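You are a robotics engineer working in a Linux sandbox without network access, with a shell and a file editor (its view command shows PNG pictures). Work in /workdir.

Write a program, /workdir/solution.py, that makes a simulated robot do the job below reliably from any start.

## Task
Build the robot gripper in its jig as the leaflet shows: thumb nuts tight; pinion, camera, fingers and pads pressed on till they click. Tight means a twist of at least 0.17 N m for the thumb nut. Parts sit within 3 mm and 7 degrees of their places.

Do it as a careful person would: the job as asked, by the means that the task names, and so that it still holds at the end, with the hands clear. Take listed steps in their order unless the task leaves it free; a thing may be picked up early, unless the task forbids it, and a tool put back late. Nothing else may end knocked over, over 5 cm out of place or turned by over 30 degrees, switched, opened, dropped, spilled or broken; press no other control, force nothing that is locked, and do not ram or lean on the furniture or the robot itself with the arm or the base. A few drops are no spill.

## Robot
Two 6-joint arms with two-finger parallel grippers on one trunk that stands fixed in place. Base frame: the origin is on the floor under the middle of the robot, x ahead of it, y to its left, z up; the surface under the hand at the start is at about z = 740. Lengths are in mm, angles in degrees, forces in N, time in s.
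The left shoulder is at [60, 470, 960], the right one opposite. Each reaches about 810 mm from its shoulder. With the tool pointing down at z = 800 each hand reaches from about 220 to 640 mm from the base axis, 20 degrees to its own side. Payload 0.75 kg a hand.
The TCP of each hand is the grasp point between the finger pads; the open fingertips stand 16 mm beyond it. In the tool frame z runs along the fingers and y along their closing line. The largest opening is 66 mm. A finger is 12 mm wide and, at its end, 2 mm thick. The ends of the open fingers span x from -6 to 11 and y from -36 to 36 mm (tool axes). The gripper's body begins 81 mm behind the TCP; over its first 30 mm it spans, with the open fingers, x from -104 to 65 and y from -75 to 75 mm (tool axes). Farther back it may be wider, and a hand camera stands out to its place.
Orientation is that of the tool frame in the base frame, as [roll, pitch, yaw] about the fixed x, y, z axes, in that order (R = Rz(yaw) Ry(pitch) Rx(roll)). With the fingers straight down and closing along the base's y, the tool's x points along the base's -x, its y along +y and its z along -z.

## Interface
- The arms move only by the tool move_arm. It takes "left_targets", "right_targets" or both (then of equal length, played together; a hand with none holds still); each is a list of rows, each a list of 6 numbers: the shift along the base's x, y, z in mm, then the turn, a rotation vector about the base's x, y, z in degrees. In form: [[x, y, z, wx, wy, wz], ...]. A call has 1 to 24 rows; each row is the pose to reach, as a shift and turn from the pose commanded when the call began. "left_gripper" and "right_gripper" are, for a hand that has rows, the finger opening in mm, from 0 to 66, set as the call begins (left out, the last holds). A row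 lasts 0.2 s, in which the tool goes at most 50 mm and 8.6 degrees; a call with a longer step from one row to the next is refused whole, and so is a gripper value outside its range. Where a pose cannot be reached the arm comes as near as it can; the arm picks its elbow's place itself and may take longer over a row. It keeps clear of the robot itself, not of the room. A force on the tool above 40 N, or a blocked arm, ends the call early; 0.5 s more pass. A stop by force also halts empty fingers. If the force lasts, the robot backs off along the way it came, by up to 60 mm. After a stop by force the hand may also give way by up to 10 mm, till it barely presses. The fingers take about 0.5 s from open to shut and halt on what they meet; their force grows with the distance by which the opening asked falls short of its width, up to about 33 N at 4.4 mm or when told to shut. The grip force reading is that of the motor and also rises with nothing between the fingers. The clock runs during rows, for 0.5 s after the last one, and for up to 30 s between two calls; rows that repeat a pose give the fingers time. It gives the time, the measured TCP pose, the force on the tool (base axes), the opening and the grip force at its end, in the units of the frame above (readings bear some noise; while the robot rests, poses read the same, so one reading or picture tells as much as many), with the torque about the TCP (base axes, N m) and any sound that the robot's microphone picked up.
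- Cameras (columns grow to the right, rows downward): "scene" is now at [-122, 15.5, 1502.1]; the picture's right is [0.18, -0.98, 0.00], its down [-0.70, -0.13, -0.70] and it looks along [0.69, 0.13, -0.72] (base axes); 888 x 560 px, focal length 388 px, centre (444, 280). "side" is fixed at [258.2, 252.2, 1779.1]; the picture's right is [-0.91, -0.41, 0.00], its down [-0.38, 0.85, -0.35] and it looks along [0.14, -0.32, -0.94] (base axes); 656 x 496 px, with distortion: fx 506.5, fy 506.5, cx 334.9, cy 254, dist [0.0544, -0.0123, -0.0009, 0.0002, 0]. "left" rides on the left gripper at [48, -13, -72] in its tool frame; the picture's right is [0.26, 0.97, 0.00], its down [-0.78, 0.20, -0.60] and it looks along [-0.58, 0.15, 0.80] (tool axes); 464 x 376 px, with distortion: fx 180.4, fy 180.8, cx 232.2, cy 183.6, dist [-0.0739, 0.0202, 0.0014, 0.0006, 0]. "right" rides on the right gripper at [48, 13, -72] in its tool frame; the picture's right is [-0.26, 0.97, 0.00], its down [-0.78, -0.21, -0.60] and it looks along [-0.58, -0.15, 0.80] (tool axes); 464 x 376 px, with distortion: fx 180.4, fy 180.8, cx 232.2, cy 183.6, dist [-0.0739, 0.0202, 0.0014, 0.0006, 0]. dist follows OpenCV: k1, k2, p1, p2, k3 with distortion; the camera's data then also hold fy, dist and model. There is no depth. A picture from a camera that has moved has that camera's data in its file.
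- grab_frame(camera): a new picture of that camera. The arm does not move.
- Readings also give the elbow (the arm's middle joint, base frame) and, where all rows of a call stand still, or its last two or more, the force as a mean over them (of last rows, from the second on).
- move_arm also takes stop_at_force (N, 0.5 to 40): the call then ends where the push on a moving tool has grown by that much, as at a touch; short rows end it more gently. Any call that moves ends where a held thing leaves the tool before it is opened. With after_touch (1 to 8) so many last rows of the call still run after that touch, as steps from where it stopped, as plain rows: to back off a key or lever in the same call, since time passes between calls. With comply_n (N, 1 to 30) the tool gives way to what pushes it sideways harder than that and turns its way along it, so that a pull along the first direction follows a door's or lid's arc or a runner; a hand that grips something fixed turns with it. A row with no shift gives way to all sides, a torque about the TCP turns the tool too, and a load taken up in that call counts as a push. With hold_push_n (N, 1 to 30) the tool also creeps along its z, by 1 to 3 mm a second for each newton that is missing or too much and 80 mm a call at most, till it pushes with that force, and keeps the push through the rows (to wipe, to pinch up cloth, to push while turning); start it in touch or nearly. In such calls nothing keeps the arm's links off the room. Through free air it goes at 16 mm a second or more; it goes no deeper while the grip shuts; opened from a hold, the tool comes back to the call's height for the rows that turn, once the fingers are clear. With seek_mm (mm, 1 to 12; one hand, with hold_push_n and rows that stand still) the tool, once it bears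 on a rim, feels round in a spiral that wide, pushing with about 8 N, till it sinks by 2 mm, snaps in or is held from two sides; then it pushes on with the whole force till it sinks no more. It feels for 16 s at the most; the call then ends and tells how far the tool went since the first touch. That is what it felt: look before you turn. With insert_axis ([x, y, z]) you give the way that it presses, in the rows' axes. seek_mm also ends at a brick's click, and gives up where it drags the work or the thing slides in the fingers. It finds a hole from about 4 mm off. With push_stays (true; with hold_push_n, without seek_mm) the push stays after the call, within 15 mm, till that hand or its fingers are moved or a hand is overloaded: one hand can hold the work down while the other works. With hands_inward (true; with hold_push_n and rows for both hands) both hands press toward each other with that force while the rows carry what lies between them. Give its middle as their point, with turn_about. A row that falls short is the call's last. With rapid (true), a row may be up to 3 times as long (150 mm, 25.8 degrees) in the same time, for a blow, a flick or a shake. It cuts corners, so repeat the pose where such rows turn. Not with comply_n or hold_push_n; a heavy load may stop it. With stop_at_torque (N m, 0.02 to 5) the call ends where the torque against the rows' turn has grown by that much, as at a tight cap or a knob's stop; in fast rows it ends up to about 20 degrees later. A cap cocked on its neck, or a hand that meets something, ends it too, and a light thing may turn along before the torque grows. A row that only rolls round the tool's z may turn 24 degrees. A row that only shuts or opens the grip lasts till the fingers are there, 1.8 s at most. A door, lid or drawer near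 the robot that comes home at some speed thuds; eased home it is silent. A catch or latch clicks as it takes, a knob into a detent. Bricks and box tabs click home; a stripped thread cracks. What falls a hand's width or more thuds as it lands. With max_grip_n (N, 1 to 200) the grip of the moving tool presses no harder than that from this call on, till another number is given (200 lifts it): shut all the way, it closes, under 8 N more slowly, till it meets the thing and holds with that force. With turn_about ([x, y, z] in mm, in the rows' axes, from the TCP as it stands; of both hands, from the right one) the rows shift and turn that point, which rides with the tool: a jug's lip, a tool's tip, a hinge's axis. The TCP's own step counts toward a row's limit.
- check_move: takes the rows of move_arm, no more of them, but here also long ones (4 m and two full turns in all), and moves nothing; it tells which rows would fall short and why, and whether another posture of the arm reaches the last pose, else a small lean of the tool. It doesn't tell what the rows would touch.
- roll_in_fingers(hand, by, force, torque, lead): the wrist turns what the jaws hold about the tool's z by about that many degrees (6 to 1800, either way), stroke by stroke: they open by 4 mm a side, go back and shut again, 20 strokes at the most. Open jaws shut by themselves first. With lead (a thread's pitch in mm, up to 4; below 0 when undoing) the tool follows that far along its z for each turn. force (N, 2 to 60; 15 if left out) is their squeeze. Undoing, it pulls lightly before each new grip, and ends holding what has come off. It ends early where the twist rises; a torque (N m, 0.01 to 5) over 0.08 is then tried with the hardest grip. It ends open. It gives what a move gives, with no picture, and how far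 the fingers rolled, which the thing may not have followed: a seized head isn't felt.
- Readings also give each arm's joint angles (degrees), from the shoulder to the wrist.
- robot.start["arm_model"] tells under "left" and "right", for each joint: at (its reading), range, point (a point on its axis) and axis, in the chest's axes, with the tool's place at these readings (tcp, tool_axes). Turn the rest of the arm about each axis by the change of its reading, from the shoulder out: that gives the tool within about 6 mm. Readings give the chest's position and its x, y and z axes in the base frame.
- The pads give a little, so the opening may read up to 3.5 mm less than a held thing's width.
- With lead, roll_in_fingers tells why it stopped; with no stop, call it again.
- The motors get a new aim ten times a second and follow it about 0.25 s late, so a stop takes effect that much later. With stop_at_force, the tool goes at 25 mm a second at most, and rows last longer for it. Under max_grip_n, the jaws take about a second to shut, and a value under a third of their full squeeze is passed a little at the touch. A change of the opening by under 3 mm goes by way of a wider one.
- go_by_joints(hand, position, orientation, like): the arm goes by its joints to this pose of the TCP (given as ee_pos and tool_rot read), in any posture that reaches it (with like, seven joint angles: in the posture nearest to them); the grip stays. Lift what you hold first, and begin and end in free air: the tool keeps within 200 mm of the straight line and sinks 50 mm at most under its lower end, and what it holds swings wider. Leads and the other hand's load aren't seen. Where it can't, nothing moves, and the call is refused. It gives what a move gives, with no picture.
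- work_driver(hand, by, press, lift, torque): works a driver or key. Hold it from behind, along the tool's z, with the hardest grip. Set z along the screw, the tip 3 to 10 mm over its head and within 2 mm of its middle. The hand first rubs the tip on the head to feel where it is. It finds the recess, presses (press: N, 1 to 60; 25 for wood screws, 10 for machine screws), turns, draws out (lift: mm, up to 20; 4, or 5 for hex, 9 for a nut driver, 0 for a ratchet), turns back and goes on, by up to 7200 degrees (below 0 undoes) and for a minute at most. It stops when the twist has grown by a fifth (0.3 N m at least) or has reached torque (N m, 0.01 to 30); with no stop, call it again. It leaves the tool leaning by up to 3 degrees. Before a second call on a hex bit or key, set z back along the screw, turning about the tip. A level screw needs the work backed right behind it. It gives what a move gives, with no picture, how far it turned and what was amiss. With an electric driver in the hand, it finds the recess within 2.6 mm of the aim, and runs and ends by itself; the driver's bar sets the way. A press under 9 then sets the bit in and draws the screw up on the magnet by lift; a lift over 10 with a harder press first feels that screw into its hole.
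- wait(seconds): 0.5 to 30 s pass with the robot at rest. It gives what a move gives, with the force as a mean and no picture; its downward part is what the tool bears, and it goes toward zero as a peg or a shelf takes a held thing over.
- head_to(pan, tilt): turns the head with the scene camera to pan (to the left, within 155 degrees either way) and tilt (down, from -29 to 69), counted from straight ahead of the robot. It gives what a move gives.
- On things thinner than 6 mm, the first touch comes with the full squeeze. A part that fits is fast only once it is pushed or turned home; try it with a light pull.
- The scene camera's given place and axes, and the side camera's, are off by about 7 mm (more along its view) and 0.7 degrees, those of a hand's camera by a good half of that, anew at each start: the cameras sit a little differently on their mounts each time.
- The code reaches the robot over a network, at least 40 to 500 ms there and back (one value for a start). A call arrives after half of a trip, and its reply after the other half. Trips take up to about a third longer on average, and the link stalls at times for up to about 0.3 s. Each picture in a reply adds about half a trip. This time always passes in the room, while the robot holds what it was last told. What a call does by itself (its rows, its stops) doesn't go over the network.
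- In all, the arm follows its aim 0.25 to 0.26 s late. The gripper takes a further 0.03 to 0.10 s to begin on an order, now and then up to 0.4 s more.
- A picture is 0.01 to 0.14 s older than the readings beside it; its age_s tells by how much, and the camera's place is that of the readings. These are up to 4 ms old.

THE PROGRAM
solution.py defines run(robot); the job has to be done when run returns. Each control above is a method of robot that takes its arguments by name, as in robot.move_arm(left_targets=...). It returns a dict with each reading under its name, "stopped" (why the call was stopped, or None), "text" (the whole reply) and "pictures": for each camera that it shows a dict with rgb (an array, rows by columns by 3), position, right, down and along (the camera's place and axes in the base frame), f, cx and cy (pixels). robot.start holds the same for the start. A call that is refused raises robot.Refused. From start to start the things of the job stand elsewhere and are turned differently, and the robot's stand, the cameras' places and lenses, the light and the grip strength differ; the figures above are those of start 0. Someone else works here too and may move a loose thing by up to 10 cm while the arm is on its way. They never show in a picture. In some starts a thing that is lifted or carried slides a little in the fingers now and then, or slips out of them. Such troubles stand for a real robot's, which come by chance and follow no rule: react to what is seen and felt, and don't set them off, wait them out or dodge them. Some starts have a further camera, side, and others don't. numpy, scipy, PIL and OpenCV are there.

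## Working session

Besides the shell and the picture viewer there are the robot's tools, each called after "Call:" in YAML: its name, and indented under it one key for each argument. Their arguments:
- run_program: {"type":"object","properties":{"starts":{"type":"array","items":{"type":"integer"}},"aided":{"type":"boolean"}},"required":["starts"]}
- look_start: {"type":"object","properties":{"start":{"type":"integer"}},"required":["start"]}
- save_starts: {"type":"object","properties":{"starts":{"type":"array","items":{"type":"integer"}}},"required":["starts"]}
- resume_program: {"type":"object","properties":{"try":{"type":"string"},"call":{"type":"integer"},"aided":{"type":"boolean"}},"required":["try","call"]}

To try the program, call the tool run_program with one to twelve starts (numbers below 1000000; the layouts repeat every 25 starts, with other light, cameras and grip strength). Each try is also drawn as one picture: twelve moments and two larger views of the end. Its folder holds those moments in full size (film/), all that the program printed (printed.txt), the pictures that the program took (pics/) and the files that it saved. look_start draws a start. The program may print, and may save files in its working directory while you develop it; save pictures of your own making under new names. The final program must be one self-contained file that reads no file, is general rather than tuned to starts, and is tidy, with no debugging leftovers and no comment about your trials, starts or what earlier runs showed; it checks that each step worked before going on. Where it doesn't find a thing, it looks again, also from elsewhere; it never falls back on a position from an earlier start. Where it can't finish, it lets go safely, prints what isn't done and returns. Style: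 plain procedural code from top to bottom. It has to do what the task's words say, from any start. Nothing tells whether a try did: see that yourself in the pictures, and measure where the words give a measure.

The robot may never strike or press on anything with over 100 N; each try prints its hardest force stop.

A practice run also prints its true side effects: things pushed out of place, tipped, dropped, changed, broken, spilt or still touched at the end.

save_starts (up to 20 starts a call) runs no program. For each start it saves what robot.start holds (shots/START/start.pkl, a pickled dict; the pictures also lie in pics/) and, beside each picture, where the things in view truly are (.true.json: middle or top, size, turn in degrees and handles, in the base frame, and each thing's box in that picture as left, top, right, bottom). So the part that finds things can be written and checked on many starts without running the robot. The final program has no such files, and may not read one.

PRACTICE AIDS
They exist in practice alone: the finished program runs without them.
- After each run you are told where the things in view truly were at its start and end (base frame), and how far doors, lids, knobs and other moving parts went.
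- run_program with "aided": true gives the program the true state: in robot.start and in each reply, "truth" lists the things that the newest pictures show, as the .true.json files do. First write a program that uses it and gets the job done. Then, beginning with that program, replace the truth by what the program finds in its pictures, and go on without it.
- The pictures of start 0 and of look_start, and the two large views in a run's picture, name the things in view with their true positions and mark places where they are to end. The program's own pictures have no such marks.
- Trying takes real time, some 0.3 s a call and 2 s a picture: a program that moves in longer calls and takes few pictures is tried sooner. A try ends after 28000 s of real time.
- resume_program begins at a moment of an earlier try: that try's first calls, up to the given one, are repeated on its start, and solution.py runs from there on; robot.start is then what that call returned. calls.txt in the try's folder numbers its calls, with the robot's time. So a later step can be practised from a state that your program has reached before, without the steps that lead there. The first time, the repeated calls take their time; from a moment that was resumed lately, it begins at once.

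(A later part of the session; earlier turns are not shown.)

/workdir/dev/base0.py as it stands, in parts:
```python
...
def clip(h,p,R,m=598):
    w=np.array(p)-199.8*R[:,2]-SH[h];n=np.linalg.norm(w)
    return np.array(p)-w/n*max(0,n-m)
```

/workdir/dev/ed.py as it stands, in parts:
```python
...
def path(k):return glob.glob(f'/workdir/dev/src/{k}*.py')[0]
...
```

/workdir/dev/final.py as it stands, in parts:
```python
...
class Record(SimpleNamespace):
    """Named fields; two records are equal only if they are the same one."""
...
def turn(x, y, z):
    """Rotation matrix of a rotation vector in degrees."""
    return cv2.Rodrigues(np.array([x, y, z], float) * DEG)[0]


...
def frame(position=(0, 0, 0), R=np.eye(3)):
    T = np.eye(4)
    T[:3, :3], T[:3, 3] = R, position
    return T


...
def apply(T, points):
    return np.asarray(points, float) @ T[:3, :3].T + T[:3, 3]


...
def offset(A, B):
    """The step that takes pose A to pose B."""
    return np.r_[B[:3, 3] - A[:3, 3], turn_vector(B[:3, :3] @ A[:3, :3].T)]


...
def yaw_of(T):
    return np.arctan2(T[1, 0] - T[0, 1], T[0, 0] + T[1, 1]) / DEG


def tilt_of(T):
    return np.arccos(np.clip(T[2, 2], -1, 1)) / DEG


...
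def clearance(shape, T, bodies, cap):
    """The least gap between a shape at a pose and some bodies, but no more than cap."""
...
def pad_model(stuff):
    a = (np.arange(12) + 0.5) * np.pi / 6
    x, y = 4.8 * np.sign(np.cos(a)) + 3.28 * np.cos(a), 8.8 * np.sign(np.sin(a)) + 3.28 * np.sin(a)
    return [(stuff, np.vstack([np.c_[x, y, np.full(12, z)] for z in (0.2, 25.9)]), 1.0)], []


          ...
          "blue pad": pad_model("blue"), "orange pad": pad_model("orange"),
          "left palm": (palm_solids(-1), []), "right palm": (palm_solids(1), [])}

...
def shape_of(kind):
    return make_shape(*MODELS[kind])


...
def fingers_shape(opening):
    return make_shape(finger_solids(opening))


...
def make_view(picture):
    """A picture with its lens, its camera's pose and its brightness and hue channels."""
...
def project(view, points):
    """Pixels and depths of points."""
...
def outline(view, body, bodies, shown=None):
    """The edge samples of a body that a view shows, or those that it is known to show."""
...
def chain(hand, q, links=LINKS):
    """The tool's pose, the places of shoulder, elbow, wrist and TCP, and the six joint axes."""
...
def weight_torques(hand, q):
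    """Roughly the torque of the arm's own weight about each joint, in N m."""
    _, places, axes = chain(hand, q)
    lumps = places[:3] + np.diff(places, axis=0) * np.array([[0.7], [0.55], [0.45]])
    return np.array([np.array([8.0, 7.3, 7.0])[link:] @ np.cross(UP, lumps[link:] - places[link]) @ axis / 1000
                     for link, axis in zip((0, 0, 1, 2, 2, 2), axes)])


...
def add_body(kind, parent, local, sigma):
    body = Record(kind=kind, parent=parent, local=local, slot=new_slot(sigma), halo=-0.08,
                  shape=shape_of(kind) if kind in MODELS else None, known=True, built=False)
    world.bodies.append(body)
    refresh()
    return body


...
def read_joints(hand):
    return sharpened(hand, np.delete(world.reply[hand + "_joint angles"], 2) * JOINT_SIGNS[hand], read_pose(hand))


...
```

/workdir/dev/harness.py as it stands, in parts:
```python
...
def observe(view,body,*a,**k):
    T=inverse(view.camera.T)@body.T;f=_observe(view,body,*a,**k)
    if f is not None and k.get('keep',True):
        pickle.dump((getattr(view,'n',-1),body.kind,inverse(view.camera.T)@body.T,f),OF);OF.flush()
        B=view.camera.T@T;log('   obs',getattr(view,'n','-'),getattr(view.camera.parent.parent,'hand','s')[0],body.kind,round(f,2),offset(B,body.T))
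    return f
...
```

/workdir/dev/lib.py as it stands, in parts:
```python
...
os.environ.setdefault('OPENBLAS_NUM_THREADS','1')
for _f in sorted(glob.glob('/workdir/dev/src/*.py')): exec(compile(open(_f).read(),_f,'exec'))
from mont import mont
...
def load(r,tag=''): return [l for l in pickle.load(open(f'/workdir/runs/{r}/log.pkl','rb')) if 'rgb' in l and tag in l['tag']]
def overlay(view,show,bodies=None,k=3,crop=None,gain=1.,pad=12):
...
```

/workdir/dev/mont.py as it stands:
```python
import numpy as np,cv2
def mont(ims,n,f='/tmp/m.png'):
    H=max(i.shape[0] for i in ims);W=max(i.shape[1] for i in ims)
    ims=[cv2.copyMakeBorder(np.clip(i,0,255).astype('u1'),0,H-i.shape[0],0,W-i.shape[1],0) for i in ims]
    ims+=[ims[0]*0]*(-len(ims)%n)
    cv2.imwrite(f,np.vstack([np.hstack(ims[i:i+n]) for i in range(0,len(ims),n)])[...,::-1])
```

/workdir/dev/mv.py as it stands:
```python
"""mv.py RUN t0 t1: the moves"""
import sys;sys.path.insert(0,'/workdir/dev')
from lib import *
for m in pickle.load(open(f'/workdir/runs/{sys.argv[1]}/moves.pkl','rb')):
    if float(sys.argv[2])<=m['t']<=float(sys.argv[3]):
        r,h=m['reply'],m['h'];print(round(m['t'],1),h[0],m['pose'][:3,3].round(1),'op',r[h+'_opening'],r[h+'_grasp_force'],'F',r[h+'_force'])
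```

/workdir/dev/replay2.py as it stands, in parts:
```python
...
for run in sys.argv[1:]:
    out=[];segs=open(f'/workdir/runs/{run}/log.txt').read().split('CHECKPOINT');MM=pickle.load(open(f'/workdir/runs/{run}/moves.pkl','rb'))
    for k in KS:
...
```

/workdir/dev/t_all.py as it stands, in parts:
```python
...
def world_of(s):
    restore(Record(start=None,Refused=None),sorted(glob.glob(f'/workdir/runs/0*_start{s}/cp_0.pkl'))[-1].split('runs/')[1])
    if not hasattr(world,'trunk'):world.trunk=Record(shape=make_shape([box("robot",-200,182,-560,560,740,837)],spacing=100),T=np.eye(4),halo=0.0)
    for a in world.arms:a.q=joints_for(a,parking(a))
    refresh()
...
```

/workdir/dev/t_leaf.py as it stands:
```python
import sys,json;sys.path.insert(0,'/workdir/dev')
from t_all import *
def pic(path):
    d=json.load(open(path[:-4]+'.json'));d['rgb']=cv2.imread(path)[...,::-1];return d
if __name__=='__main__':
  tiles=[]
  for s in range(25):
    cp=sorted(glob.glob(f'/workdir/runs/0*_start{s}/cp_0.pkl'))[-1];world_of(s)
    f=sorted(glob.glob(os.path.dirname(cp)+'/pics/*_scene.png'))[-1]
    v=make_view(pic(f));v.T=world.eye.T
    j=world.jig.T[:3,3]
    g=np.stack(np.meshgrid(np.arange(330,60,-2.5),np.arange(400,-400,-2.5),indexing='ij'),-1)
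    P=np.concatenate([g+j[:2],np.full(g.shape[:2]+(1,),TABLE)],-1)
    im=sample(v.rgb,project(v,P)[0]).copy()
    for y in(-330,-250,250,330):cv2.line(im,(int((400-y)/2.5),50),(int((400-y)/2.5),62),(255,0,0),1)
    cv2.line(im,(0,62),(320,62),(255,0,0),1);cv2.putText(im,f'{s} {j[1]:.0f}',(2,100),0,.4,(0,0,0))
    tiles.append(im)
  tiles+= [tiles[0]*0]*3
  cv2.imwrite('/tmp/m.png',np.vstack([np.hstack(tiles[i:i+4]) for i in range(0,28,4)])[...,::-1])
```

```bash
cd /workdir; cat > dev/t_meet.py <<'E'
"""distance between the arms' centre lines at the end of each move"""
import sys;sys.path.insert(0,'/workdir/dev')
from lib import *
def state(r):
    out=[]
    for h in('left','right'):
        q=np.delete(r[h+'_joint angles'],2)*JOINT_SIGNS[h];T,P,_=chain(h,q);out.append((T,P,q))
    return out
def seg(P,i):return np.linspace(P[i],P[i+1],31)
for run in sys.argv[1:]:
  best=[]
  for m in pickle.load(open(f'/workdir/runs/{run}/moves.pkl','rb')):
    r=m['reply'];(A,P,qa),(B,Q,qb)=state(r)
    if np.linalg.norm(P[2]-Q[2])>330:continue
    a=np.vstack([seg(P,1),seg(P,2)[:19]]);b=np.vstack([seg(Q,1),seg(Q,2)[:19]]);D=np.linalg.norm(a[:,None]-b,axis=2);i,j=np.unravel_index(D.argmin(),D.shape)
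    c=clearance(shape_of('left palm'),A,[Record(shape=shape_of('right palm'),T=B)],100)
    pf=min(np.linalg.norm(apply(X,shape_of(k).probes)[:,None]-seg(Y,1),axis=2).min() for X,k,Y in((A,'left palm',Q),(B,'right palm',P)))
    flag='MEET' if 'other arm' in r['text'] else ''
    best.append((bool(flag),-D.min(),f"{run[:3]}_{run[9:]} {m['t']:.0f} {m['h'][0]} line {D.min():.0f} at {i} {j} palms {c:.0f} palm-forearm {pf:.0f} {flag} {qa.round()} {qb.round()}"))
  seen=set()
  for f,_,s in [b for b in best if b[0]]+sorted([b for b in best if not b[0]],reverse=True)[:1]:
      k=s.split(' line ')[1][:14]
      if k not in seen:print(' '.join(s.replace('.','').split()))
      seen.add(k)
E
python dev/t_meet.py 031_start26 $(ls runs | grep 032_ | grep -v start29)
```

```text
031_26 1478 l line 150 at 49 37 palms 40 palm-forearm 97 MEET [-64 33 98 105 33 -30] [ 47 45 65 -25 48 -130]
031_26 1481 l line 137 at 49 33 palms 37 palm-forearm 91 MEET [-64 29 96 98 33 -22] [ 47 45 65 -25 48 -131]
031_26 1730 l line 132 at 49 49 palms 12 palm-forearm 140 [-30 61 38 -52 62 -10] [ 51 56 45 -36 58 -117]
032_2 1384 l line 124 at 49 35 palms 21 palm-forearm 76 MEET [-62 30 100 111 32 139] [ 49 51 55 -25 59 -130]
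032_2 1387 l line 125 at 49 35 palms 22 palm-forearm 77 MEET [-62 29 100 111 32 139] [ 49 51 55 -25 59 -130]
032_2 1506 l line 111 at 49 20 palms 72 palm-forearm 59 MEET [-73 45 42 66 76 94] [ 45 53 48 -13 64 31]
032_2 1508 l line 113 at 49 18 palms 74 palm-forearm 62 MEET [-75 46 40 68 76 96] [ 45 53 48 -12 64 31]
032_2 1510 l line 114 at 49 18 palms 74 palm-forearm 62 MEET [-75 46 39 68 76 97] [ 45 53 48 -12 64 31]
032_2 1619 l line 104 at 49 21 palms 52 palm-forearm 54 MEET [-75 54 46 71 71 84] [ 45 51 52 -14 60 32]
032_2 1621 l line 103 at 49 21 palms 52 palm-forearm 53 MEET [-75 54 45 71 72 85] [ 45 51 52 -14 60 32]
032_2 1625 l line 95 at 49 20 palms 48 palm-forearm 46 MEET [-75 55 41 71 73 90] [ 45 51 52 -14 60 32]
032_2 1627 l line 91 at 49 20 palms 45 palm-forearm 40 MEET [-75 55 39 71 74 91] [ 45 51 52 -14 60 32]
032_2 1629 l line 93 at 49 20 palms 47 palm-forearm 44 MEET [-75 56 39 71 74 91] [ 45 51 52 -14 60 32]
032_2 1634 r line 82 at 49 44 palms 7 palm-forearm 50 MEET [-75 56 39 71 74 92] [ 52 31 71 -20 66 56]
032_2 1636 r line 82 at 49 43 palms 7 palm-forearm 44 MEET [-75 56 39 71 74 91] [ 52 32 70 -20 65 56]
032_2 1639 r line 81 at 49 43 palms 6 palm-forearm 42 MEET [-75 56 39 71 74 91] [ 52 32 70 -20 66 57]
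032_2 1647 r line 111 at 49 44 palms 29 palm-forearm 91 MEET [-76 56 39 70 74 93] [ 43 32 76 13 58 -55]
032_2 1652 r line 106 at 49 44 palms 26 palm-forearm 86 MEET [-75 56 39 70 74 93] [ 44 32 76 13 58 -54]
032_2 1655 r line 118 at 49 48 palms 20 palm-forearm 109 MEET [-75 57 40 69 74 94] [ 42 31 75 14 57 -56]
032_2 1662 r line 116 at 49 46 palms 9 palm-forearm 70 MEET [-75 56 39 69 74 88] [ 56 41 53 -19 71 50]
032_2 1666 r line 117 at 49 45 palms 8 palm-forearm 64 MEET [-75 56 39 69 74 89] [ 55 41 53 -19 71 50]
032_2 1669 r line 117 at 49 46 palms 10 palm-forearm 70 MEET [-75 56 39 69 74 89] [ 56 40 53 -19 71 51]
032_2 1676 r line 117 at 49 48 palms 9 palm-forearm 83 [-75 56 39 71 74 91] [ 57 40 51 -20 73 49]
032_32 2158 r line 158 at 49 49 palms 36 palm-forearm 176 [-31 58 50 -62 53 -92] [ 36 54 47 20 56 -40]
032_34 1018 l line 146 at 49 49 palms 34 palm-forearm 140 [-28 49 62 -59 56 133] [ 48 52 50 -20 46 -140]
032_38 661 r line 134 at 30 49 palms 54 palm-forearm 118 [-47 53 50 26 61 128] [ 60 18 92 -74 28 -5]
032_40 963 r line 170 at 49 49 palms 61 palm-forearm 156 [-27 55 57 -64 55 -86] [ 60 46 64 -57 44 35]
032_41 2777 r line 148 at 49 49 palms 30 palm-forearm 168 [ -25 38 53 -43 68 -107] [ 58 55 27 -38 62 47]
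032_42 681 r line 130 at 29 49 palms 43 palm-forearm 87 [-45 52 50 18 61 132] [ 65 27 82 -74 48 -169]
032_43 1160 l line 146 at 49 49 palms 36 palm-forearm 158 MEET [-63 51 67 80 57 76] [ 35 51 54 38 46 -61]
032_43 1163 l line 143 at 49 49 palms 28 palm-forearm 154 MEET [-63 51 63 74 60 89] [ 34 50 54 38 46 -60]
032_43 1240 r line 134 at 49 49 palms 26 palm-forearm 104 [-29 50 53 -38 61 120] [ 53 60 38 -40 59 -110]
032_44 1178 r line 144 at 49 49 palms 40 palm-forearm 139 [-24 46 73 -67 56 146] [ 52 62 33 -19 58 -157]
032_47 3063 l line 155 at 49 45 palms 25 palm-forearm 112 [-52 25 110 107 38 132] [ 54 53 45 -41 55 -111]
032_50 811 l line 141 at 49 49 palms 34 palm-forearm 147 [-48 60 41 8 36 -16] [ 25 48 61 46 62 -131]
```

```bash
cd /workdir; dev/lg 032_start43 1120 1300 | cut -c1-170 | head -40; grep -h "stopped" runs/032_start{40,41,43}/log.txt | cut -c1-220
```

```text
[1133] lowered 1 [ 0.7 -1.4 -0.34 -0.24 -0.01 -0.18]
[1139] slide 3.43
[1140] slide 2.46
[1146] SEATED blue rack 0.8 [ 1.09 -0.45 0.53 0.02 0.2 -0.14] free 0.84 [ 0.87 0.01 0.17 3.24 0.56 -0.35] 0.6 [(551, 46, 813, 90)]
[1146] CHECKPOINT 6b call 676
[1156] SEATED orange rack 0.8 [ 4.8 -1.06 0.19 0.09 0.1 -0.87] free 0.87 [ 4.8 -1.11 0.19 0.12 0.14 -0.92] -5.2 [(560, 20, 813, -91)]
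[1156] SOUND stopped in row 7 (left hand): the force on the tool passed its limit at 40 N (the readings are from after the stop) (hand on the other arm); the commanded po
[1160] SHORT [-62.7 55.26 70.62 88.4 53.89 59.92] [-62.76 35.39 62.39 72.99 60. 89.26] [-62.9 51.28 67.2 79.78 56.78 76.31]
[1160] TROUBLE the left arm was stopped on its way
[1161] SOUND stopped in row 7 (left hand): the force on the tool passed its limit at 40 N (the readings are from after the stop) (hand on the other arm); the commanded po
[1163] SHORT [-62.9 51.2 67.2 79.78 56.78 76.31] [-62.9 37.4 53.56 67.73 65.58 102.69] [-63.16 51.19 62.9 74.18 60.52 88.58]
[1186] SEATED orange rack 0.9 [ 4.94 -0.89 0.21 0.18 -0. -1.02] free 0.91 [ 5.02 -0.66 0.23 0.71 -0.21 -0.97] -5.3 [(560, 20, 813, -91)]
[1223] lowered 7 [-2.0 0.64 0.04 -1.32 -0.38 0.21]
[1230] slide -4.72
[1232] slide -5.14
[1234] slide -2.67
[1240] SEATED orange rack 0.8 [-4.38 -0.52 0.31 -0.09 0.01 -0.36] free 0.88 [-4.44 -0.74 0.5 -0.98 -0.08 -0.72] 4.1 [(560, 29, 813, -91)]
[1281] lowered 14 [-1.4 0.74 0.08 -0.59 -0.05 -0.17]
[1288] slide 3.92
[1290] slide 2.97
[1291] slide 1.77
[1298] SEATED orange rack 0.7 [-1.89 -0.3 0.36 0.31 0.29 -1.2 ] free 0.87 [-6.4 -0.66 0.91 -0.59 3.41 -1.81] 1.6 [(560, 30, 816, -93)]
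[1298] TROUBLE the orange rack is not in its seat
[430] SOUND stopped in row 10 (left hand): the held thing left the tool; the commanded pose is now the measured one
[1111] SOUND stopped in row 24 (left hand): the force on the tool passed its limit at 40 N (the readings are from after the stop); the commanded pose is now the measured one
[2777] SOUND stopped in row 4 (right hand): the force on the tool passed its limit at 40 N (the readings are from after the stop); the commanded pose is now the measured one
[1156] SOUND stopped in row 7 (left hand): the force on the tool passed its limit at 40 N (the readings are from after the stop) (hand on the other arm); the commanded pose is now the measured one
[1160] TROUBLE the left arm was stopped on its way
[1161] SOUND stopped in row 7 (left hand): the force on the tool passed its limit at 40 N (the readings are from after the stop) (hand on the other arm); the commanded pose is now the measured one
```

```bash
cd /workdir; cat > /tmp/t2.py <<'E'
import sys,json;sys.path.insert(0,'/workdir/dev')
from lib import *
ims=[]
for s,cam in((17,'scene'),(0,'side'),(3,'scene'),(8,'scene')):
    st=pickle.load(open(f'/workdir/shots/{s}/start.pkl','rb'))
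    v=make_view(st['pictures'][cam]);h='left'
    q=np.delete(st[h+'_joint angles'],2)*JOINT_SIGNS[h];T,P,_=chain(h,q)
    B=[Record(shape=shape_of(h+' palm'),T=T,kind='p',halo=0),Record(shape=fingers_shape(66),T=T,kind='f',halo=0)]
    im=cv2.resize(np.clip(255*(v.rgb/255.)**.5,0,255).astype('u1'),None,fx=3,fy=3,interpolation=cv2.INTER_CUBIC)
    for b in B[:1]:
        for p in outline(v,b,B).pixels:cv2.circle(im,tuple(((p+.5)*3).astype(int)),1,(0,255,0),-1)
    px=((project(v,P)[0]+.5)*3).astype(int)
    for a,b in zip(px,px[1:]):cv2.line(im,tuple(a),tuple(b),(255,0,0),1)
    c=px[1:].mean(0).astype(int);im=cv2.getRectSubPix(im,(1200,800),tuple(map(float,c)));ims.append(cv2.resize(im,(690,460),interpolation=cv2.INTER_AREA))
mont(ims,2)
E
python /tmp/t2.py
```

```text
(no output)
```

View /tmp/m.png

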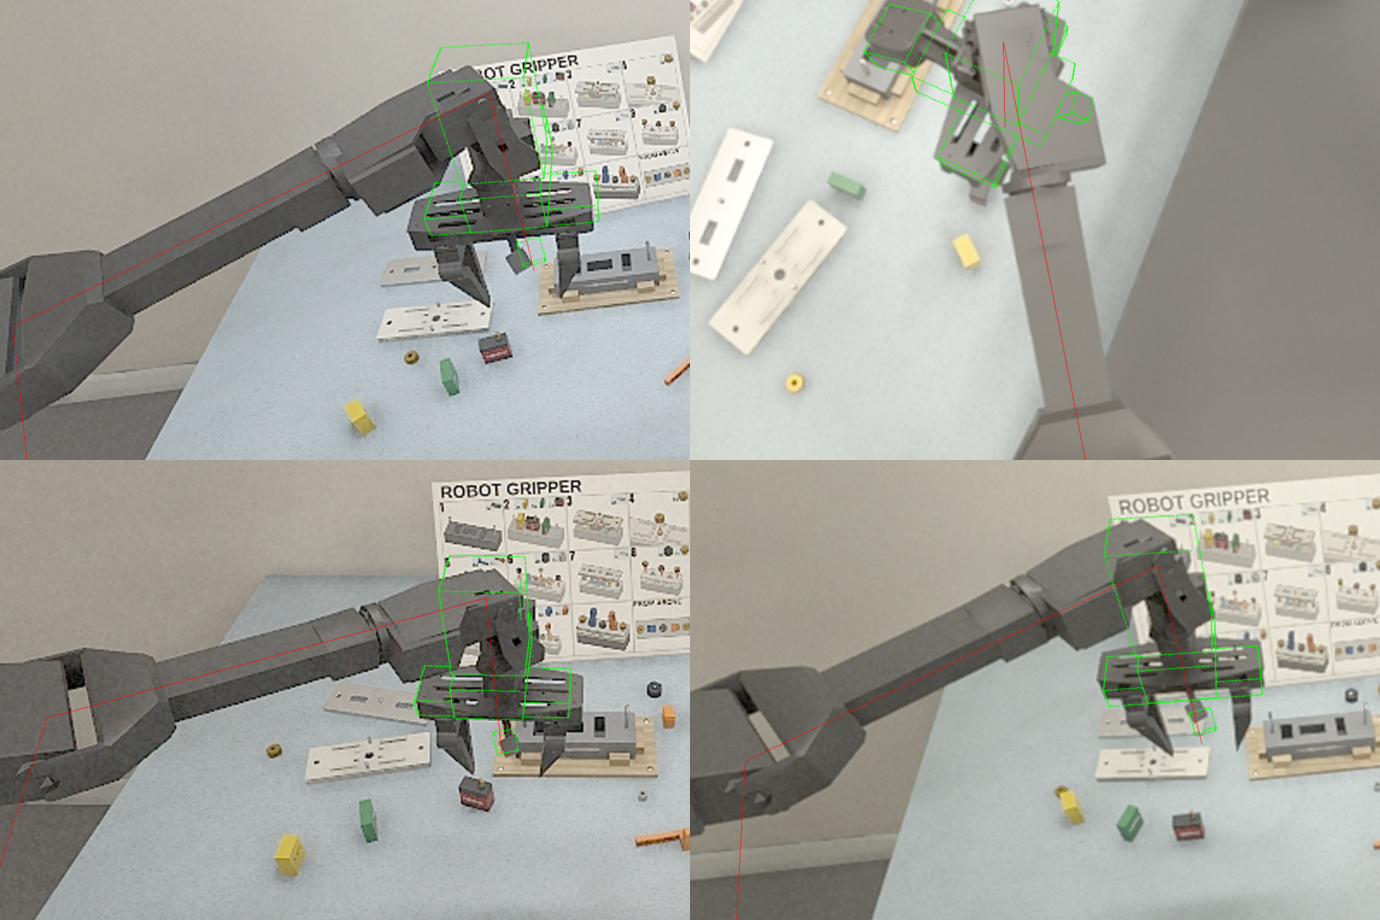

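```bash
cd /workdir; dev/lg 032_start43 800 1133 | grep -E "slide|SEATED|hop|PART" | cut -c1-150; echo; dev/lg 032_start43 1298 2700 | grep -vE "\] (down|before|land)" | cut -c1-150 | awk '/over/{n++; if(n%7!=1) next} {print}' | head -60
```

```text
[812] hop left 16 lean 16 True [-65. 57. 56. 5. 51. -7.] [-36. 52. 55. -1. 58. 15.]
[868] SEATED spacer 0.8 [ 0.02 -0.19 -0.16 0.02 -0.02 0. ] free 0.89 [ 0.09 -0.14 -0.22 0.42 -0.44 -0. ] 0.0 [(497, -129, 746, -82), (555, 108, 802, -
[886] PART spacer 0.8 [ 498.02 -130.26 739.9 ] -2 0 [(497, -129, 746, -82), (555, 108, 802, -93)]
[886] hop right 16 lean 24 True [ 44. 46. 82. -28. 39. 65.] [41. 57. 47. -0. 52. -0.]
[944] SEATED spacer 0.8 [ 0.18 0.27 -0.05 0.03 -0.02 -0. ] free 0.87 [ 0.19 0.32 -0.08 0.37 -0.05 -0. ] 0.0 [(556, -37, 802, -38), (555, 108, 802, -93
[960] PART roller 0.7 [396.91 -13.05 739.9 ] 1 0 [(556, 1, 772, -90), (395, -12, 745, -92), (444, -214, 745, -113)]
[960] hop left 12 lean 36 True [-67. 54. 69. 48. 51. -96.] [-47. 59. 47. 32. 47. -53.]
[1026] SEATED roller 0.8 [-0.03 -0.58 0.12 0.02 -0.01 -0. ] free 0.91 [-0.05 -0.81 0.47 -0.04 0.16 -0. ] 0.0 [(556, 1, 772, -90), (578, 35, 801, -100)
[1045] PART roller 0.7 [ 444.34 -214.92 739.9 ] 1 0 [(556, 1, 772, -90), (578, 35, 801, -100), (444, -214, 745, -113)]
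[1045] hop right 12 lean 36 True [ 19. 35. 111. 68. 35. 58.] [ 51. 58. 50. -19. 40. -149.]
[1101] SEATED roller 0.9 [ 0.08 -0.06 0.32 0.03 0.04 -0. ] free 0.94 [ 0.01 0.11 0.35 1.05 0.64 -0.01] 0.0 [(556, 1, 772, -90), (579, 35, 801, -100), 
[1111] SEATED blue rack 0.9 [ 2.34 -0.43 0.45 -0.21 -0.01 0.01] free 0.92 [ 2.35 -0.6 0.63 -1.28 0.04 0.13] 2.1 [(551, 47, 813, 90)]

[1298] SEATED orange rack 0.7 [-1.89 -0.3 0.36 0.31 0.29 -1.2 ] free 0.87 [-6.4 -0.66 0.91 -0.59 3.41 -1.81] 1.6 [(560, 30, 816, -93)]
[1298] TROUBLE the orange rack is not in its seat
[1321] SEATED orange rack 0.6 [-5.49 -0.53 0.21 0.05 0.19 -1.8 ] free 0.89 [-6.8 -0.76 0.97 0.22 5.16 -2.37] 4.9 [(560, 30, 816, -93)]
[1321] hop right 10 lean 48 True [ 54. 60. 49. -51. 50. 84.] [ 54. 61. 47. -50. 52. 78.]
[1348] lowered 7 [ 1.7 0.18 1.93 -0.11 0.57 0.79]
[1352] in hand [-1.4 0.84 -1.78 0.68 -0.94 0.91] 8.9
[1363] SLID orange rack 2.5 0.7 0.85
[1376] over 5 [-0.6 3.66 -0.43 1.41 -1.89 -1.92] 4.8
[1428] held 5.6 [ 2.1 0.55 4.51 0.63 -1.42 -1.64]
[1442] over 4 [ 1.7 3.83 6. 1. -0.87 -0.64] 4.8
[1481] held 10.0 [ 2.9 1.25 8.74 0.73 -1.47 -1.95]
[1510] over 4 [ 2.4 2.16 5.35 1.19 -1.32 -0.58] 4.8
[1553] held 11.0 [ 2.9 1.21 9.99 0.58 -1.31 -2.21]
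[1553] TROUBLE the orange rack did not find its place
[1578] left at [-4.5 -7.36 0.01 -0.01 0.04 4.12]
[1596] PART orange rack 0.8 [451.93 44. 740. ] -4 0 [(424, 51, 757, -4)]
[1596] hop right 10 lean 52 True [ 42. 55. 73. 76. 35. -106.] [ 55. 61. 49. -57. 51. 84.]
[1631] lowered 7 [-0.4 -0.7 0.11 -1.15 -0.42 0.56]
[1635] in hand [ 0.0 0.93 -0.33 0.7 0.13 -1.1 ] 8.9
[1672] over 4 [ 0.9 4.32 2.25 1.06 -1.19 -1.19] 4.8
[1738] over 4 [ 2.6 3.17 5.49 1.57 -1.35 -0.52] 4.8
[1763] held 42.0 [15.8 -5.52 33.47 6.07 -5.79 -6.52]
[1812] over 2 [-0.5 1.42 3.4 0.52 -0.54 -0.7 ] 4.8
[1815] held 9.3 [ 1.3 0.1 8.08 0.66 -1.58 -1.89]
[1852] held 9.9 [ 1.5 0.38 8.93 0.69 -0.83 -2.03]
[1852] TROUBLE the orange rack did not find its place
[1872] left at [-4.2 -3.7 0.01 0.07 -0. 3.66]
[1891] PART orange rack 0.8 [467.7 -24.3 740. ] -78 0 [(465, 5, 757, -78)]
[1891] hop right 10 lean 48 True [ 59. 49. 84. -76. 35. -72.] [ 54. 61. 47. -50. 52. -102.]
[1940] lowered 16 [-2.5 -0.4 -1.51 -0.37 0.2 -0.03]
[1944] in hand [ 4.9 1.3 1.27 0.23 0.18 -0.16] 8.9
[1961] SLID orange rack 1.0 0.75 0.9
[1966] SLID orange rack 1.0 0.54 0.85
[1988] over 4 [ 0.7 -6.04 4.23 1.69 0.43 -0.99] 4.8
[2045] SLID orange rack 1.0 0.26 0.88
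[2050] SLID orange rack 1.0 0.55 0.84
[2063] over 4 [ 3.5 -0.6 3.52 1.64 -0.89 0.14] 4.8
[2092] SLID orange rack 1.0 0.73 0.93
[2096] SLID orange rack 1.0 0.76 0.86
[2141] SLID orange rack 1.0 0.42 0.91
[2145] SLID orange rack 1.0 0.57 0.82
[2149] over 4 [ 0.0 -3.48 4.85 0.48 -0.19 -0.49] 4.8
[2172] TROUBLE the orange rack did not find its place
[2192] left at [-5.5 -0.4 -0.01 -0.01 -0.05 2.14]
[2214] PART orange rack 0.7 [468.05 -27.76 740. ] -77 0 [(465, 2, 757, -77)]
[2214] hop right 10 lean 44 True [ 57. 48. 84. -67. 33. -82.] [ 53. 62. 43. -44. 54. -108.]
[2264] lowered 18 [-1.6 1.21 -0.69 0. -0.27 -0.03]
[2268] in hand [ 3.7 1.02 0.27 0.4 0.13 -0.2 ] 8.9
[2293] SLID orange rack 1.0 0.73 0.9
[2326] over 3 [ 0.2 -5.4 4.73 1.07 -0.15 -0.75] 4.8
[2386] SLID orange rack 1.0 0.62 0.86
[2391] SLID orange rack 1.0 0.66 0.86
[2411] over 3 [ 0.3 -5.5 5.16 0.7 0.05 -0.57] 4.8
[2424] SLID orange rack 1.0 0.6 0.8
[2446] SLID orange rack 1.0 0.75 0.88
[2451] SLID orange rack 1.0 0.63 0.93
[2455] SLID orange rack 1.0 0.54 0.86
[2484] over 3 [ 1.0 -0.56 4.85 0.62 -0.03 -0.19] 4.8
[2519] SLID orange rack 1.0 0.35 0.88
[2524] SLID orange rack 1.0 0.58 0.79
```

```bash
cd /workdir; cat > dev/t_bias.py <<'E'
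"""median arrival error (Cartesian, against the aim) of each arm between stops"""
import sys;sys.path.insert(0,'/workdir/dev')
from lib import *
for run in sys.argv[1:]:
  M=pickle.load(open(f'/workdir/runs/{run}/moves.pkl','rb'));E={'left':[],'right':[]};out=[]
  def flush():
      for h in E:
          if len(E[h])>5:out.append(f"  {h[0]} n{len(E[h])} {np.median(E[h],0).round(1)}")
          E[h].clear()
  for m in M:
    r,h=m['reply'],m['h']
    if r['stopped'] or 'out of reach' in r['text']:
        flush()
        if not out[-1].startswith('\n'):out.append(f"\n {m['t']:.0f} {h[0]} {'stop' if r['stopped'] else 'reach'}")
    else:E[h].append(offset(chain(h,m['aim']+weight_torques(h,m['q'])*SAG)[0],m['pose']))
  flush();print(run,''.join(out))
E
python dev/t_bias.py 032_start43 032_start50 032_start40 032_start41 031_start11 031_start46 032_start2
```

```text
032_start43   l n253 [ 1.7 -0.6  7.4 -0.4 -0.5 -0. ]  r n160 [ 0.8  0.9  7.5  0.4 -0.4  0. ]
 1160 l stop  l n52 [ 0.9 -1.   0.8 -0.2 -0.2 -0. ]  r n570 [ 4.3  5.1 28.5  2.4  0.6 -1.4]
 2535 r reach  l n265 [ 0.7 -1.3  7.6 -0.3 -0.5  0. ]  r n418 [ 0.9  0.6  9.3  0.5 -0.6  0. ]
032_start50   l n408 [ 1.3 -0.9  6.1 -0.3 -0.3 -0.1]  r n756 [ 1.4  1.   9.2  0.3 -0.6  0.1]
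032_start40   l n374 [ 0.7 -0.7  9.  -0.4 -0.4  0. ]  r n50 [ 0.1  1.2  0.4  0.1 -0.1 -0. ]
 1117 l stop  l n364 [ 1.   0.1  8.1 -0.3 -0.3  0.1]  r n121 [ 2.3  6.4 -2.   0.2  0.  -0.1]
 2416 r reach  l n180 [-0.4  1.2  0.9 -0.1 -0.2  0.1]  r n184 [ 0.2  0.3  1.   0.1 -0.1 -0.1]
032_start41   l n547 [ 0.9 -1.   7.7 -0.4 -0.5 -0. ]  r n578 [ 1.5  0.4  7.9  0.4 -0.4 -0. ]
 2778 r stop
031_start11   l n64 [ 0.3 -0.5  3.7 -0.1 -0.2  0. ]  r n81 [ 1.   1.4  7.6  0.4 -0.3  0.1]
 405 r stop  l n308 [ 1.5 -1.6  6.3 -0.1 -0.3 -0.1]  r n664 [ 1.3  0.6  8.5  0.4 -0.5 -0. ]
031_start46   l n637 [ 0.3 -0.7  8.1 -0.4 -0.5 -0.1]  r n649 [ 0.6  0.9  5.8  0.2 -0.4 -0. ]
032_start2   l n180 [ 1.3 -0.5  5.3 -0.3 -0.4 -0. ]  r n351 [ 1.5 -0.5  7.3  0.4 -0.6  0. ]
 1384 l reach  r n31 [ 1.3 -0.5  6.1  0.3 -0.2  0.1]
 1506 l reach  r n35 [ 2.6 -0.9 13.3  0.8 -0.7  0.1]
 1619 l reach  l n393 [ 0.3 -0.9  8.8 -0.3 -0.5 -0. ]  r n522 [ 1.2  0.6  8.   0.4 -0.6  0. ]
```

```bash
cd /workdir; cat > /tmp/t3.py <<'E'
import sys;sys.path.insert(0,'/workdir/dev')
from lib import *
D=[]
for f in glob.glob('/workdir/runs/03[12]_start*/moves.pkl'):
    for m in pickle.load(open(f,'rb')):
        r=m['reply'];D.append((m['q'][2],m['aim'][2],np.linalg.norm(r[m['h']+'_force']),bool(r['stopped'])))
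        if r['stopped']:print(f[14:25],round(m['t']),m['q0'].round(),m['q'].round(),r['stopped'][:60])
D=np.array(D)
for a in range(20,50,3):
    k=(D[:,0]>=a)&(D[:,0]<a+3)
    if k.any():print(a,k.sum(),np.percentile(D[k,2],[50,95,100]).round(),D[k,3].sum())
E
python /tmp/t3.py; python dev/mv.py 032_start40 1095 1125; python dev/mv.py 032_start43 1222 1240
```

```text
032_start32 2667 [ 48.  53.  56. -39.  47.  67.] [ 49.  56.  48. -40.  55.  72.] stopped in row 4 (right hand): the held thing left the tool;
032_start41 2778 [ 58.  55.  27. -38.  62.  47.] [ 58.  55.  31. -35.  62.  45.] stopped in row 4 (right hand): the force on the tool passed 
032_start40 1117 [-25.  46.  57. -72.  61. -88.] [-36.  66.  55.  53.  98.  48.] stopped in row 24 (left hand): the force on the tool passed 
031_start30 1437 [ -5.  67.  30. -23.  78.  91.] [ -5.  67.  31. -23.  77.  90.] stopped in row 7 (left hand): the force on the tool passed i
031_start11 405 [  59.   40.   75.  -13.   45. -145.] [  59.   39.   75.  -13.   46. -144.] stopped in row 3 (right hand): the held thing left the tool;
032_start43 1160 [-63.  55.  71.  88.  54.  60.] [-63.  51.  67.  80.  57.  76.] stopped in row 7 (left hand): the force on the tool passed i
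032_start43 1163 [-63.  51.  67.  80.  57.  76.] [-63.  51.  63.  74.  61.  89.] stopped in row 7 (left hand): the force on the tool passed i
031_start8/ 978 [ 69.  49.  70. -20.  52.  69.] [ 69.  49.  70. -20.  52.  69.] stopped in row 1 (right hand): the held thing left the tool;
032_start44 1866 [-26.  55.  49. -40.  68.  82.] [-26.  60.  40. -39.  77.  85.] stopped in row 4 (left hand): the held thing left the tool; 
032_start44 1904 [-28.  48.  63. -40.  53.  72.] [-27.  51.  57. -40.  60.  77.] stopped in row 4 (left hand): the held thing left the tool; 
032_start44 1945 [-28.  48.  63. -40.  53.  71.] [-27.  51.  58. -40.  60.  78.] stopped in row 4 (left hand): the held thing left the tool; 
031_start26 3008 [ 42.  51.  56. -34.  66.  80.] [ 42.  55.  49. -34.  72.  86.] stopped in row 4 (right hand): the held thing left the tool;
031_start26 3027 [ 25.  60.  39.  29.  81. -89.] [ 42.  48.  61. -34.  59.  75.] stopped in row 23 (right hand): the held thing left the tool
031_start26 3050 [ 25.  60.  40.  29.  80. -89.] [ 42.  48.  61. -34.  59.  75.] stopped in row 23 (right hand): the held thing left the tool
031_start26 3073 [ 25.  60.  39.  29.  81. -89.] [ 42.  49.  60. -33.  60.  75.] stopped in row 23 (right hand): the held thing left the tool
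031_start26 3096 [ 25.  60.  39.  29.  81. -89.] [ 42.  48.  61. -34.  59.  75.] stopped in row 23 (right hand): the held thing left the tool
031_start26 3120 [ 25.  59.  40.  29.  80. -89.] [ 42.  48.  61. -34.  59.  75.] stopped in row 23 (right hand): the held thing left the tool
031_start26 3144 [ 42.  48.  61. -33.  59.  74.] [ 41.  50.  57. -34.  64.  79.] stopped in row 4 (right hand): the held thing left the tool;
031_start26 3165 [ 25.  59.  40.  29.  80. -89.] [ 41.  48.  61. -33.  59.  75.] stopped in row 23 (right hand): the held thing left the tool
031_start26 3188 [ 25.  60.  39.  28.  81. -89.] [ 42.  48.  61. -34.  59.  75.] stopped in row 23 (right hand): the held thing left the tool
031_start26 3216 [ 42.  55.  48. -34.  73.  85.] [ 42.  60.  38. -33.  81.  89.] stopped in row 4 (right hand): the held thing left the tool;
031_start26 3234 [ 25.  59.  40.  29.  80. -89.] [ 42.  48.  61. -34.  59.  75.] stopped in row 23 (right hand): the held thing left the tool
031_start26 3277 [ 25.  59.  40.  29.  81. -89.] [ 42.  48.  61. -34.  59.  75.] stopped in row 23 (right hand): the held thing left the tool
031_start26 3306 [ 42.  55.  48. -34.  72.  85.] [ 42.  60.  39. -34.  81.  90.] stopped in row 4 (right hand): the held thing left the tool;
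20 3 [ 6. 16. 17.] 0.0
23 19 [ 7. 19. 20.] 0.0
26 49 [12. 23. 34.] 0.0
29 104 [ 9. 22. 32.] 2.0
32 195 [13. 23. 26.] 0.0
35 461 [12. 24. 26.] 1.0
38 1577 [15. 23. 28.] 2.0
41 2749 [13. 23. 28.] 0.0
44 2863 [ 8. 22. 33.] 0.0
47 3362 [ 7. 21. 31.] 2.0
1095.2 l [560.6  52.6 848. ] op 57.5 33.4 F [0.5, 0.9, 2.4]
1096.4 l [559.9  52.4 843.4] op 57.5 33.0 F [-4.7, 3.4, 3.1]
1098.3 l [560.5  51.7 842.6] op 57.5 33.3 F [-8.0, 4.8, 6.8]
1102.8 r [ 329.4 -396.   979.5] op 66.0 0.1 F [7.2, 1.9, -0.2]
1105.3 l [561.7  50.5 980.9] op 57.5 33.5 F [10.2, -4.7, -4.1]
1116.6 l [535.2 318.8 792.4] op 57.3 32.4 F [-5.2, 4.9, 1.9]
1119.2 l [535.4 318.3 822.7] op 57.3 32.2 F [13.4, -10.4, -7.9]
1121.6 l [537.3 317.9 790.8] op 57.3 32.3 F [-13.3, 9.3, 20.1]
1123.9 l [543.  313.2 795.5] op 57.3 33.1 F [-14.3, 11.9, 16.3]
1222.4 r [547.  -10.1 828.2] op 21.8 0.0 F [-0.2, 2.2, 2.7]
1223.4 r [547.  -10.7 826.5] op 21.8 0.0 F [1.1, 0.9, 3.0]
1225.1 r [547.1 -10.9 826.3] op 8.9 32.7 F [-5.0, -4.5, 4.2]
1230.5 l [549.9  72.4 881.7] op 65.7 0.0 F [-13.8, 8.0, 1.3]
1232.4 r [547.9 -10.4 826.2] op 8.9 32.4 F [-10.0, -13.1, 4.2]
1233.5 r [548.4  -7.8 826.4] op 8.9 32.8 F [-7.7, -11.4, 4.3]
1234.5 r [548.4  -5.6 826.3] op 8.9 33.2 F [-11.3, -14.5, 5.2]
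1235.6 r [547.1  -3.5 830.1] op 8.9 32.6 F [-7.1, -9.4, 0.5]
1237.6 r [547.5  -1.9 832.6] op 16.8 0.0 F [-7.6, -11.3, 1.0]
```

```bash
cd /workdir; for s in 2 32 34 38 41 43 44 47 50; do echo -n "$s: "; grep -E "SEATED (blue|orange) (rack|finger|pad)" runs/032_start$s/log.txt | sed 's/.*SEATED \(.\)[a-z]* \(.\)[a-z]* .*\] \([-0-9.]*\) \[.*/\1\2 \3/' | tr '\n' ' '; echo; done; python - <<'E'
import pickle,glob,sys
sys.path.insert(0,'/workdir/dev')
from lib import *
for s in (2,32,34,38,41,43,44,47,50):
    n,d=pickle.load(open(f'/workdir/runs/032_start{s}/cp_18b.pkl','rb'))
    t={}
    for x in d['truth']:t.setdefault(x['name'],[]).append(x['centre'][1])
    c=np.mean(t.get('cover spacer',[])+t.get('thumb nut',[])+t.get('guide deck',[])+t.get('slotted cover',[]))
    print(s,round(c,1),{k[:9]:round(v[0]-c,1) for k,v in t.items() if 'rack' in k or 'finger' in k or 'pad' in k})
E
```

```text
2: br 1.3 or 0.5 br 0.4 or -1.8 or 0.9 bf 0.5 of 1.2 bp 2.2 bp 2.4 bp 1.7 op 3.6 op 1.7 bp 1.5 op 1.4 
32: br 0.4 or 1.5 br 0.6 or -2.6 or -0.5 bf -0.8 of 0.2 bp -0.3 op 3.4 op 0.6 bp -0.2 op 0.6 
34: br -0.8 or 0.0 br -3.8 br -0.2 or -0.4 bf -0.6 of -0.5 bp 0.3 op 0.2 bp -0.1 op 0.4 
38: br -2.0 br -0.7 or -2.4 or -3.3 or -2.7 or -2.4 or -2.7 or -2.1 or -2.1 or -2.5 or -2.8 or -2.5 or 0.0 br 0.2 or 2.5 or -0.3 bf -1.0 of 0.3 bp -2.8 bp -3.1 bp -2.3 bp -3.1 bp -0.7 op 0.9 bp -0.2 op 1.1 
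41: br -0.6 or 0.4 br -1.9 br 0.5 or -2.7 or -0.3 bf -0.4 of 1.5 of 0.8 bp -0.3 op -0.3 bp -0.3 op -0.4 
43: br -0.8 or -0.5 br 2.1 br 0.6 or -5.2 or -5.3 or 4.1 or 1.6 or 4.9 or 0.7 bf -0.2 of 1.0 bp -0.1 op 0.6 bp -0.3 op 0.4 
44: br -0.1 or 0.1 br 6.5 br -0.8 or -4.5 or -0.3 bf -0.9 of -0.1 bp -0.5 op -0.2 bp -0.5 op -0.7 
47: br 0.4 or -1.2 br 0.5 or -3.9 or 0.0 bf 1.1 of 0.9 bp 0.9 op 0.7 bp 1.0 op 1.0 
50: br 0.8 or 1.3 br -0.9 or 3.1 or 1.4 bf 0.6 of -0.3 bp 1.7 bp 1.5 op -0.2 bp 1.5 bp 1.4 op -0.3 
2 -65.8 {'orange ra': np.float64(-8.2), 'blue rack': np.float64(12.8), 'orange fi': np.float64(-36.2)}
32 34.7 {'orange ra': np.float64(-9.7), 'blue rack': np.float64(9.3), 'orange fi': np.float64(-37.7)}
34 -65.0 {'orange ra': np.float64(-9.0), 'blue rack': np.float64(10.0), 'orange fi': np.float64(-37.0)}
38 35.8 {'orange ra': np.float64(-8.8), 'blue rack': np.float64(10.2), 'orange fi': np.float64(-36.8)}
41 35.0 {'orange ra': np.float64(-10.0), 'blue rack': np.float64(10.0), 'orange fi': np.float64(-38.0)}
43 35.0 {'orange ra': np.float64(-10.0), 'blue rack': np.float64(10.0), 'orange fi': np.float64(-38.0)}
44 35.3 {'orange ra': np.float64(-10.3), 'blue rack': np.float64(9.7), 'orange fi': np.float64(-38.3)}
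47 34.3 {'orange ra': np.float64(-9.3), 'blue rack': np.float64(10.7), 'orange fi': np.float64(-37.3)}
50 -65.7 {'orange ra': np.float64(-10.3), 'blue rack': np.float64(11.7), 'orange fi': np.float64(-38.3)}
```

```bash
cd /workdir; f(){ dev/lg $1 $2 $3 | grep -E "slide|SEATED|lowered" | sed 's/SEATED \(.*\) [01]\.[0-9]* \[.*free.*\] \([-0-9.]*\) \[.*/ => \2\n/;s/lowered [0-9]* \[\( *[-0-9.]* *[-0-9.]* *[-0-9.]*\).*/L[\1]/;s/^\[[0-9]*\] slide//' | tr '\n' '#' | sed 's/##/\n/g;s/#/ /g'; }; f 032_start38 800 1330; echo; f 032_start38 2800 4000; echo; f 032_start2 3300 4400; echo;  f 032_start50 2500 4000
```

```text
 -2.26  2.25  2.53  2.43  1.31 [846]  => -2.4
[867] L[ 0.1 0.45 -0.8]  -5.11  -1.33 [882]  => -3.3
[901] L[ 0.1 0.11 -0.85]  -5.63  -1.73 [914]  => -2.7
[932] L[-0.2 -0.1 0.08]  -4.53  -0.92 [946]  => -2.4
[962] L[-0.6 -0.65 -0.38]  -4.04 [976]  => -2.7
[995] L[ 0.3 1.28 0.05]  -5.64  -2.45 [1008]  => -2.1
[1032]  => -2.1
[1057] L[ 0.3 0.09 -1.24]  -2.8 [1070]  => -2.5
[1085] L[ 0.7 0.53 0.16]  -4.27  1.1  1.23  1.49  1.56 [1103]  => -2.8
[1119] L[-0.6 -0.74 -0.82]  -4.28 [1132]  => -2.5
[1154] L[ 0.0 0. -0.82]  -2.85  -2.01 [1167]  => 0.0
[1202] L[ 1.8 0.4 0.27] [1238] L[ 0.3 -1.8 0.28] [1275]  => 0.0
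[1304] L[ 0.5 -0.46 -1.29] 
[2878] L[ 0.1 0.44 -0.97] [2916] L[ 0.9 -1.4 0.9] [2958]  => -1.0
[2999] L[-0.8 -0.52 -0.96] [3062]  => 0.3
[3100] L[ 0.3 0.0 -1.15] [3147] L[-0.8 1.04 -0.75]  -3.22  -2.34  -2.27  -1.56 [3203]  => -2.8
[3218] L[ 0.4 -1.04 -1.15]  -2.89  -1.6  -1.6  -1.53 [3233]  => -3.1
[3249] L[-0.4 -1.18 -1.02]  -1.87  -1.07  -1.13  -1.01  -0.82 [3266]  => -2.3
[3282] L[ 0.2 -0.51 0.72]  -1.19 [3293]  => -3.1
[3308] L[ 0.7 -0.48 -1.17]  -2.93  -2.36  -2.2  -1.28  -0.99 [3325]  => -0.7
[3364] L[-1.7 -1.11 -0.18] [3408]  => 0.9
[3427]  => -0.2
[3440]  => 1.1

[3348] L[ 0.8 -0.47 -1.01] [3381] L[ 1.7 0.45 -0.92]  0.84 [3435]  => 0.5
[3474] L[ 0.4 0.17 -0.37]  1.32  1.25  1.07 [3549]  => 1.2
[3592] L[-1.4 -0.27 -1.11]  1.79  0.96  0.95  0.88 [3630]  => 2.2
[3645] L[ 0.5 0.93 -0.93]  3.37  1.74  1.52 [3658]  => 2.4
[3679] L[-0.1 0.7 -0.31]  2.2  1.85 [3694]  => 1.7
[3731] L[-0.1 -1.2 -0.7]  3.61  2.25  2.2  1.34 [3811]  => 3.6
[3827] L[-0.2 0.53 -0.24]  4.04  2.71  2.61  1.23  1.08 [3845]  => 1.7
[3859]  => 1.5
[3870]  => 1.4

[2502]  => 0.0
[2522] L[ 0.2 0.34 -0.72] [2874] L[ 0.2 0.65 0.35] [2929] L[-1.6 -0.49 -0.67] [2986]  => 0.6
[3038] L[-0.1 -0.6 -0.88] [3095]  => -0.3
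[3156] L[-1.3 -0.2 -0.98]  2.52  1.01 [3201]  => 1.7
[3218] L[ 1.1 0.94 1.16]  2.43  1.38  1.25  1.09 [3236]  => 1.5
[3276] L[ 1.8 0.28 -0.97]  0.82 [3318]  => -0.2
[3327]  => 1.5
[3352] L[ 1.1 0.78 -0.48]  1.9  0.86 [3368]  => 1.4
[3383]  => -0.3
```

```bash
cd /workdir; cp -r dev/src dev/src_032b 2>/dev/null; dev/e <<'E'
rep('''def frustum(stuff''','''def leaflet_model():
    return [("paper", apply(frame(R=turn(0, 30, 0)), box("", 0, 3, -210, 210, 2, 299)[1]), 0.0)], []


def frustum(stuff''')
rep('''"blue pad": pad_model("blue"), "orange pad": pad_model("orange"),
''','''"blue pad": pad_model("blue"), "orange pad": pad_model("orange"), "leaflet": leaflet_model(),
''')
E
cat dev/lib.py | head -30; cat > /tmp/t4.py <<'E'
import sys;sys.path.insert(0,'/workdir/dev')
from t_leaf import *
ims=[]
for s in (17,4,9,21,14,0):
    cp=sorted(glob.glob(f'/workdir/runs/0*_start{s}/cp_0.pkl'))[-1];world_of(s)
    v=make_view(pic(sorted(glob.glob(os.path.dirname(cp)+'/pics/*_scene.png'))[-1]));v.T=world.eye.T;v.camera=world.eye
    L=add_body('leaflet',None,frame(world.jig.T[:3,3]+[175,0,0]),[20,50,.3,.1,.5,5])
    t=time.time();f=lib.observe(v,L);print(s,round(f,2),(L.T[:3,3]-world.jig.T[:3,3]).round(),round(yaw_of(L.T)),round(tilt_of(L.T),1),round(time.time()-t,2))
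    im=overlay(v,[L],[L],1);c=project(v,apply(L.T,L.shape.middle))[0];ims.append(cv2.resize(cv2.getRectSubPix(np.ascontiguousarray(im),(280,220),tuple(map(float,c))),None,fx=1.5,fy=1.5))
mont(ims,3)
E
python /tmp/t4.py
```

```text
import os,glob,pickle,sys
os.environ.setdefault('OPENBLAS_NUM_THREADS','1')
for _f in sorted(glob.glob('/workdir/dev/src/*.py')): exec(compile(open(_f).read(),_f,'exec'))
from mont import mont
np.set_printoptions(precision=2,suppress=True,linewidth=200)
def load(r,tag=''): return [l for l in pickle.load(open(f'/workdir/runs/{r}/log.pkl','rb')) if 'rgb' in l and tag in l['tag']]
def overlay(view,show,bodies=None,k=3,crop=None,gain=1.,pad=12):
    L=[outline(view,b,bodies or show) for b in show]
    H,W=view.rgb.shape[:2]
    if crop=='auto' and len(L[0].pixels):
        P=L[0].pixels;lo=np.maximum(P.min(0)-pad,0).astype(int);hi=np.minimum(P.max(0)+pad,[W,H]).astype(int);crop=(*lo,*hi);k=k/max(hi-lo)
    elif crop=='auto':crop=None;k=k/W
    x0,y0,x1,y1=crop or (0,0,W,H)
    im=cv2.resize(np.clip(255*(view.rgb[y0:y1,x0:x1]/255.)**(1/gain),0,255).astype('u1'),None,fx=k,fy=k,interpolation=cv2.INTER_CUBIC)
    for l,c in zip(L,itertools.cycle([(0,255,0),(255,0,255),(0,255,255),(255,0,0)])):
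        for p,n,s in zip(l.pixels,l.normal,l.length):
            t=np.array([n[1],-n[0]])*s*.25;a,b=[tuple((((p+d-[x0,y0]+.5)*k-.5)*16).astype(int)) for d in (t,-t)]
            cv2.line(im,a,b,c,1,cv2.LINE_AA,4)
    return im
def grid(im,x0,y0,x1,y1,k,step=10,gain=1.):
    o=cv2.resize((255*(im[y0:y1,x0:x1]/255.)**(1/gain)).astype('u1'),None,fx=k,fy=k,interpolation=cv2.INTER_CUBIC)
    for x in range(-(-x0//step)*step,x1,step):
        X=int((x-x0+.5)*k);cv2.line(o,(X,0),(X,6),(255,0,0));cv2.putText(o,str(x),(X-10,17),0,.35,(255,0,0))
    for y in range(-(-y0//step)*step,y1,step):
        Y=int((y-y0+.5)*k);cv2.line(o,(0,Y),(6,Y),(255,0,0));cv2.putText(o,str(y),(8,Y+4),0,.35,(255,0,0))
    return o
def tool(l,h): return frame(l['r'][h+'_ee_pos'],Rotation.from_euler('xyz',l['r'][h+'_tool_rot'],degrees=True).as_matrix())
def pview(p):
    return Record(rgb=p['rgb'],soft=cv2.GaussianBlur(p['rgb'].astype(np.float32),(0,0),.6),distances=None,colours=None,T=p['T'],f=p['f'],c=p['c'],dist=p['dist'])
def pics(r,tag=''): return [p for p in pickle.load(open(f'/workdir/runs/{r}/pics.pkl','rb')) if tag in p['tag']]
17 0.8 [168.  20.   0.] 10 0.4 0.3
4 0.77 [ 166. -109.    0.] -3 0.3 0.27
9 0.81 [ 173. -129.   -0.] -1 0.3 0.28
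21 0.87 [213. 117.  -0.] -4 0.1 0.27
14 0.86 [161. -83.  -0.] 1 0.3 0.27
0 0.8 [204. -76.   0.] 1 0.4 0.21
```

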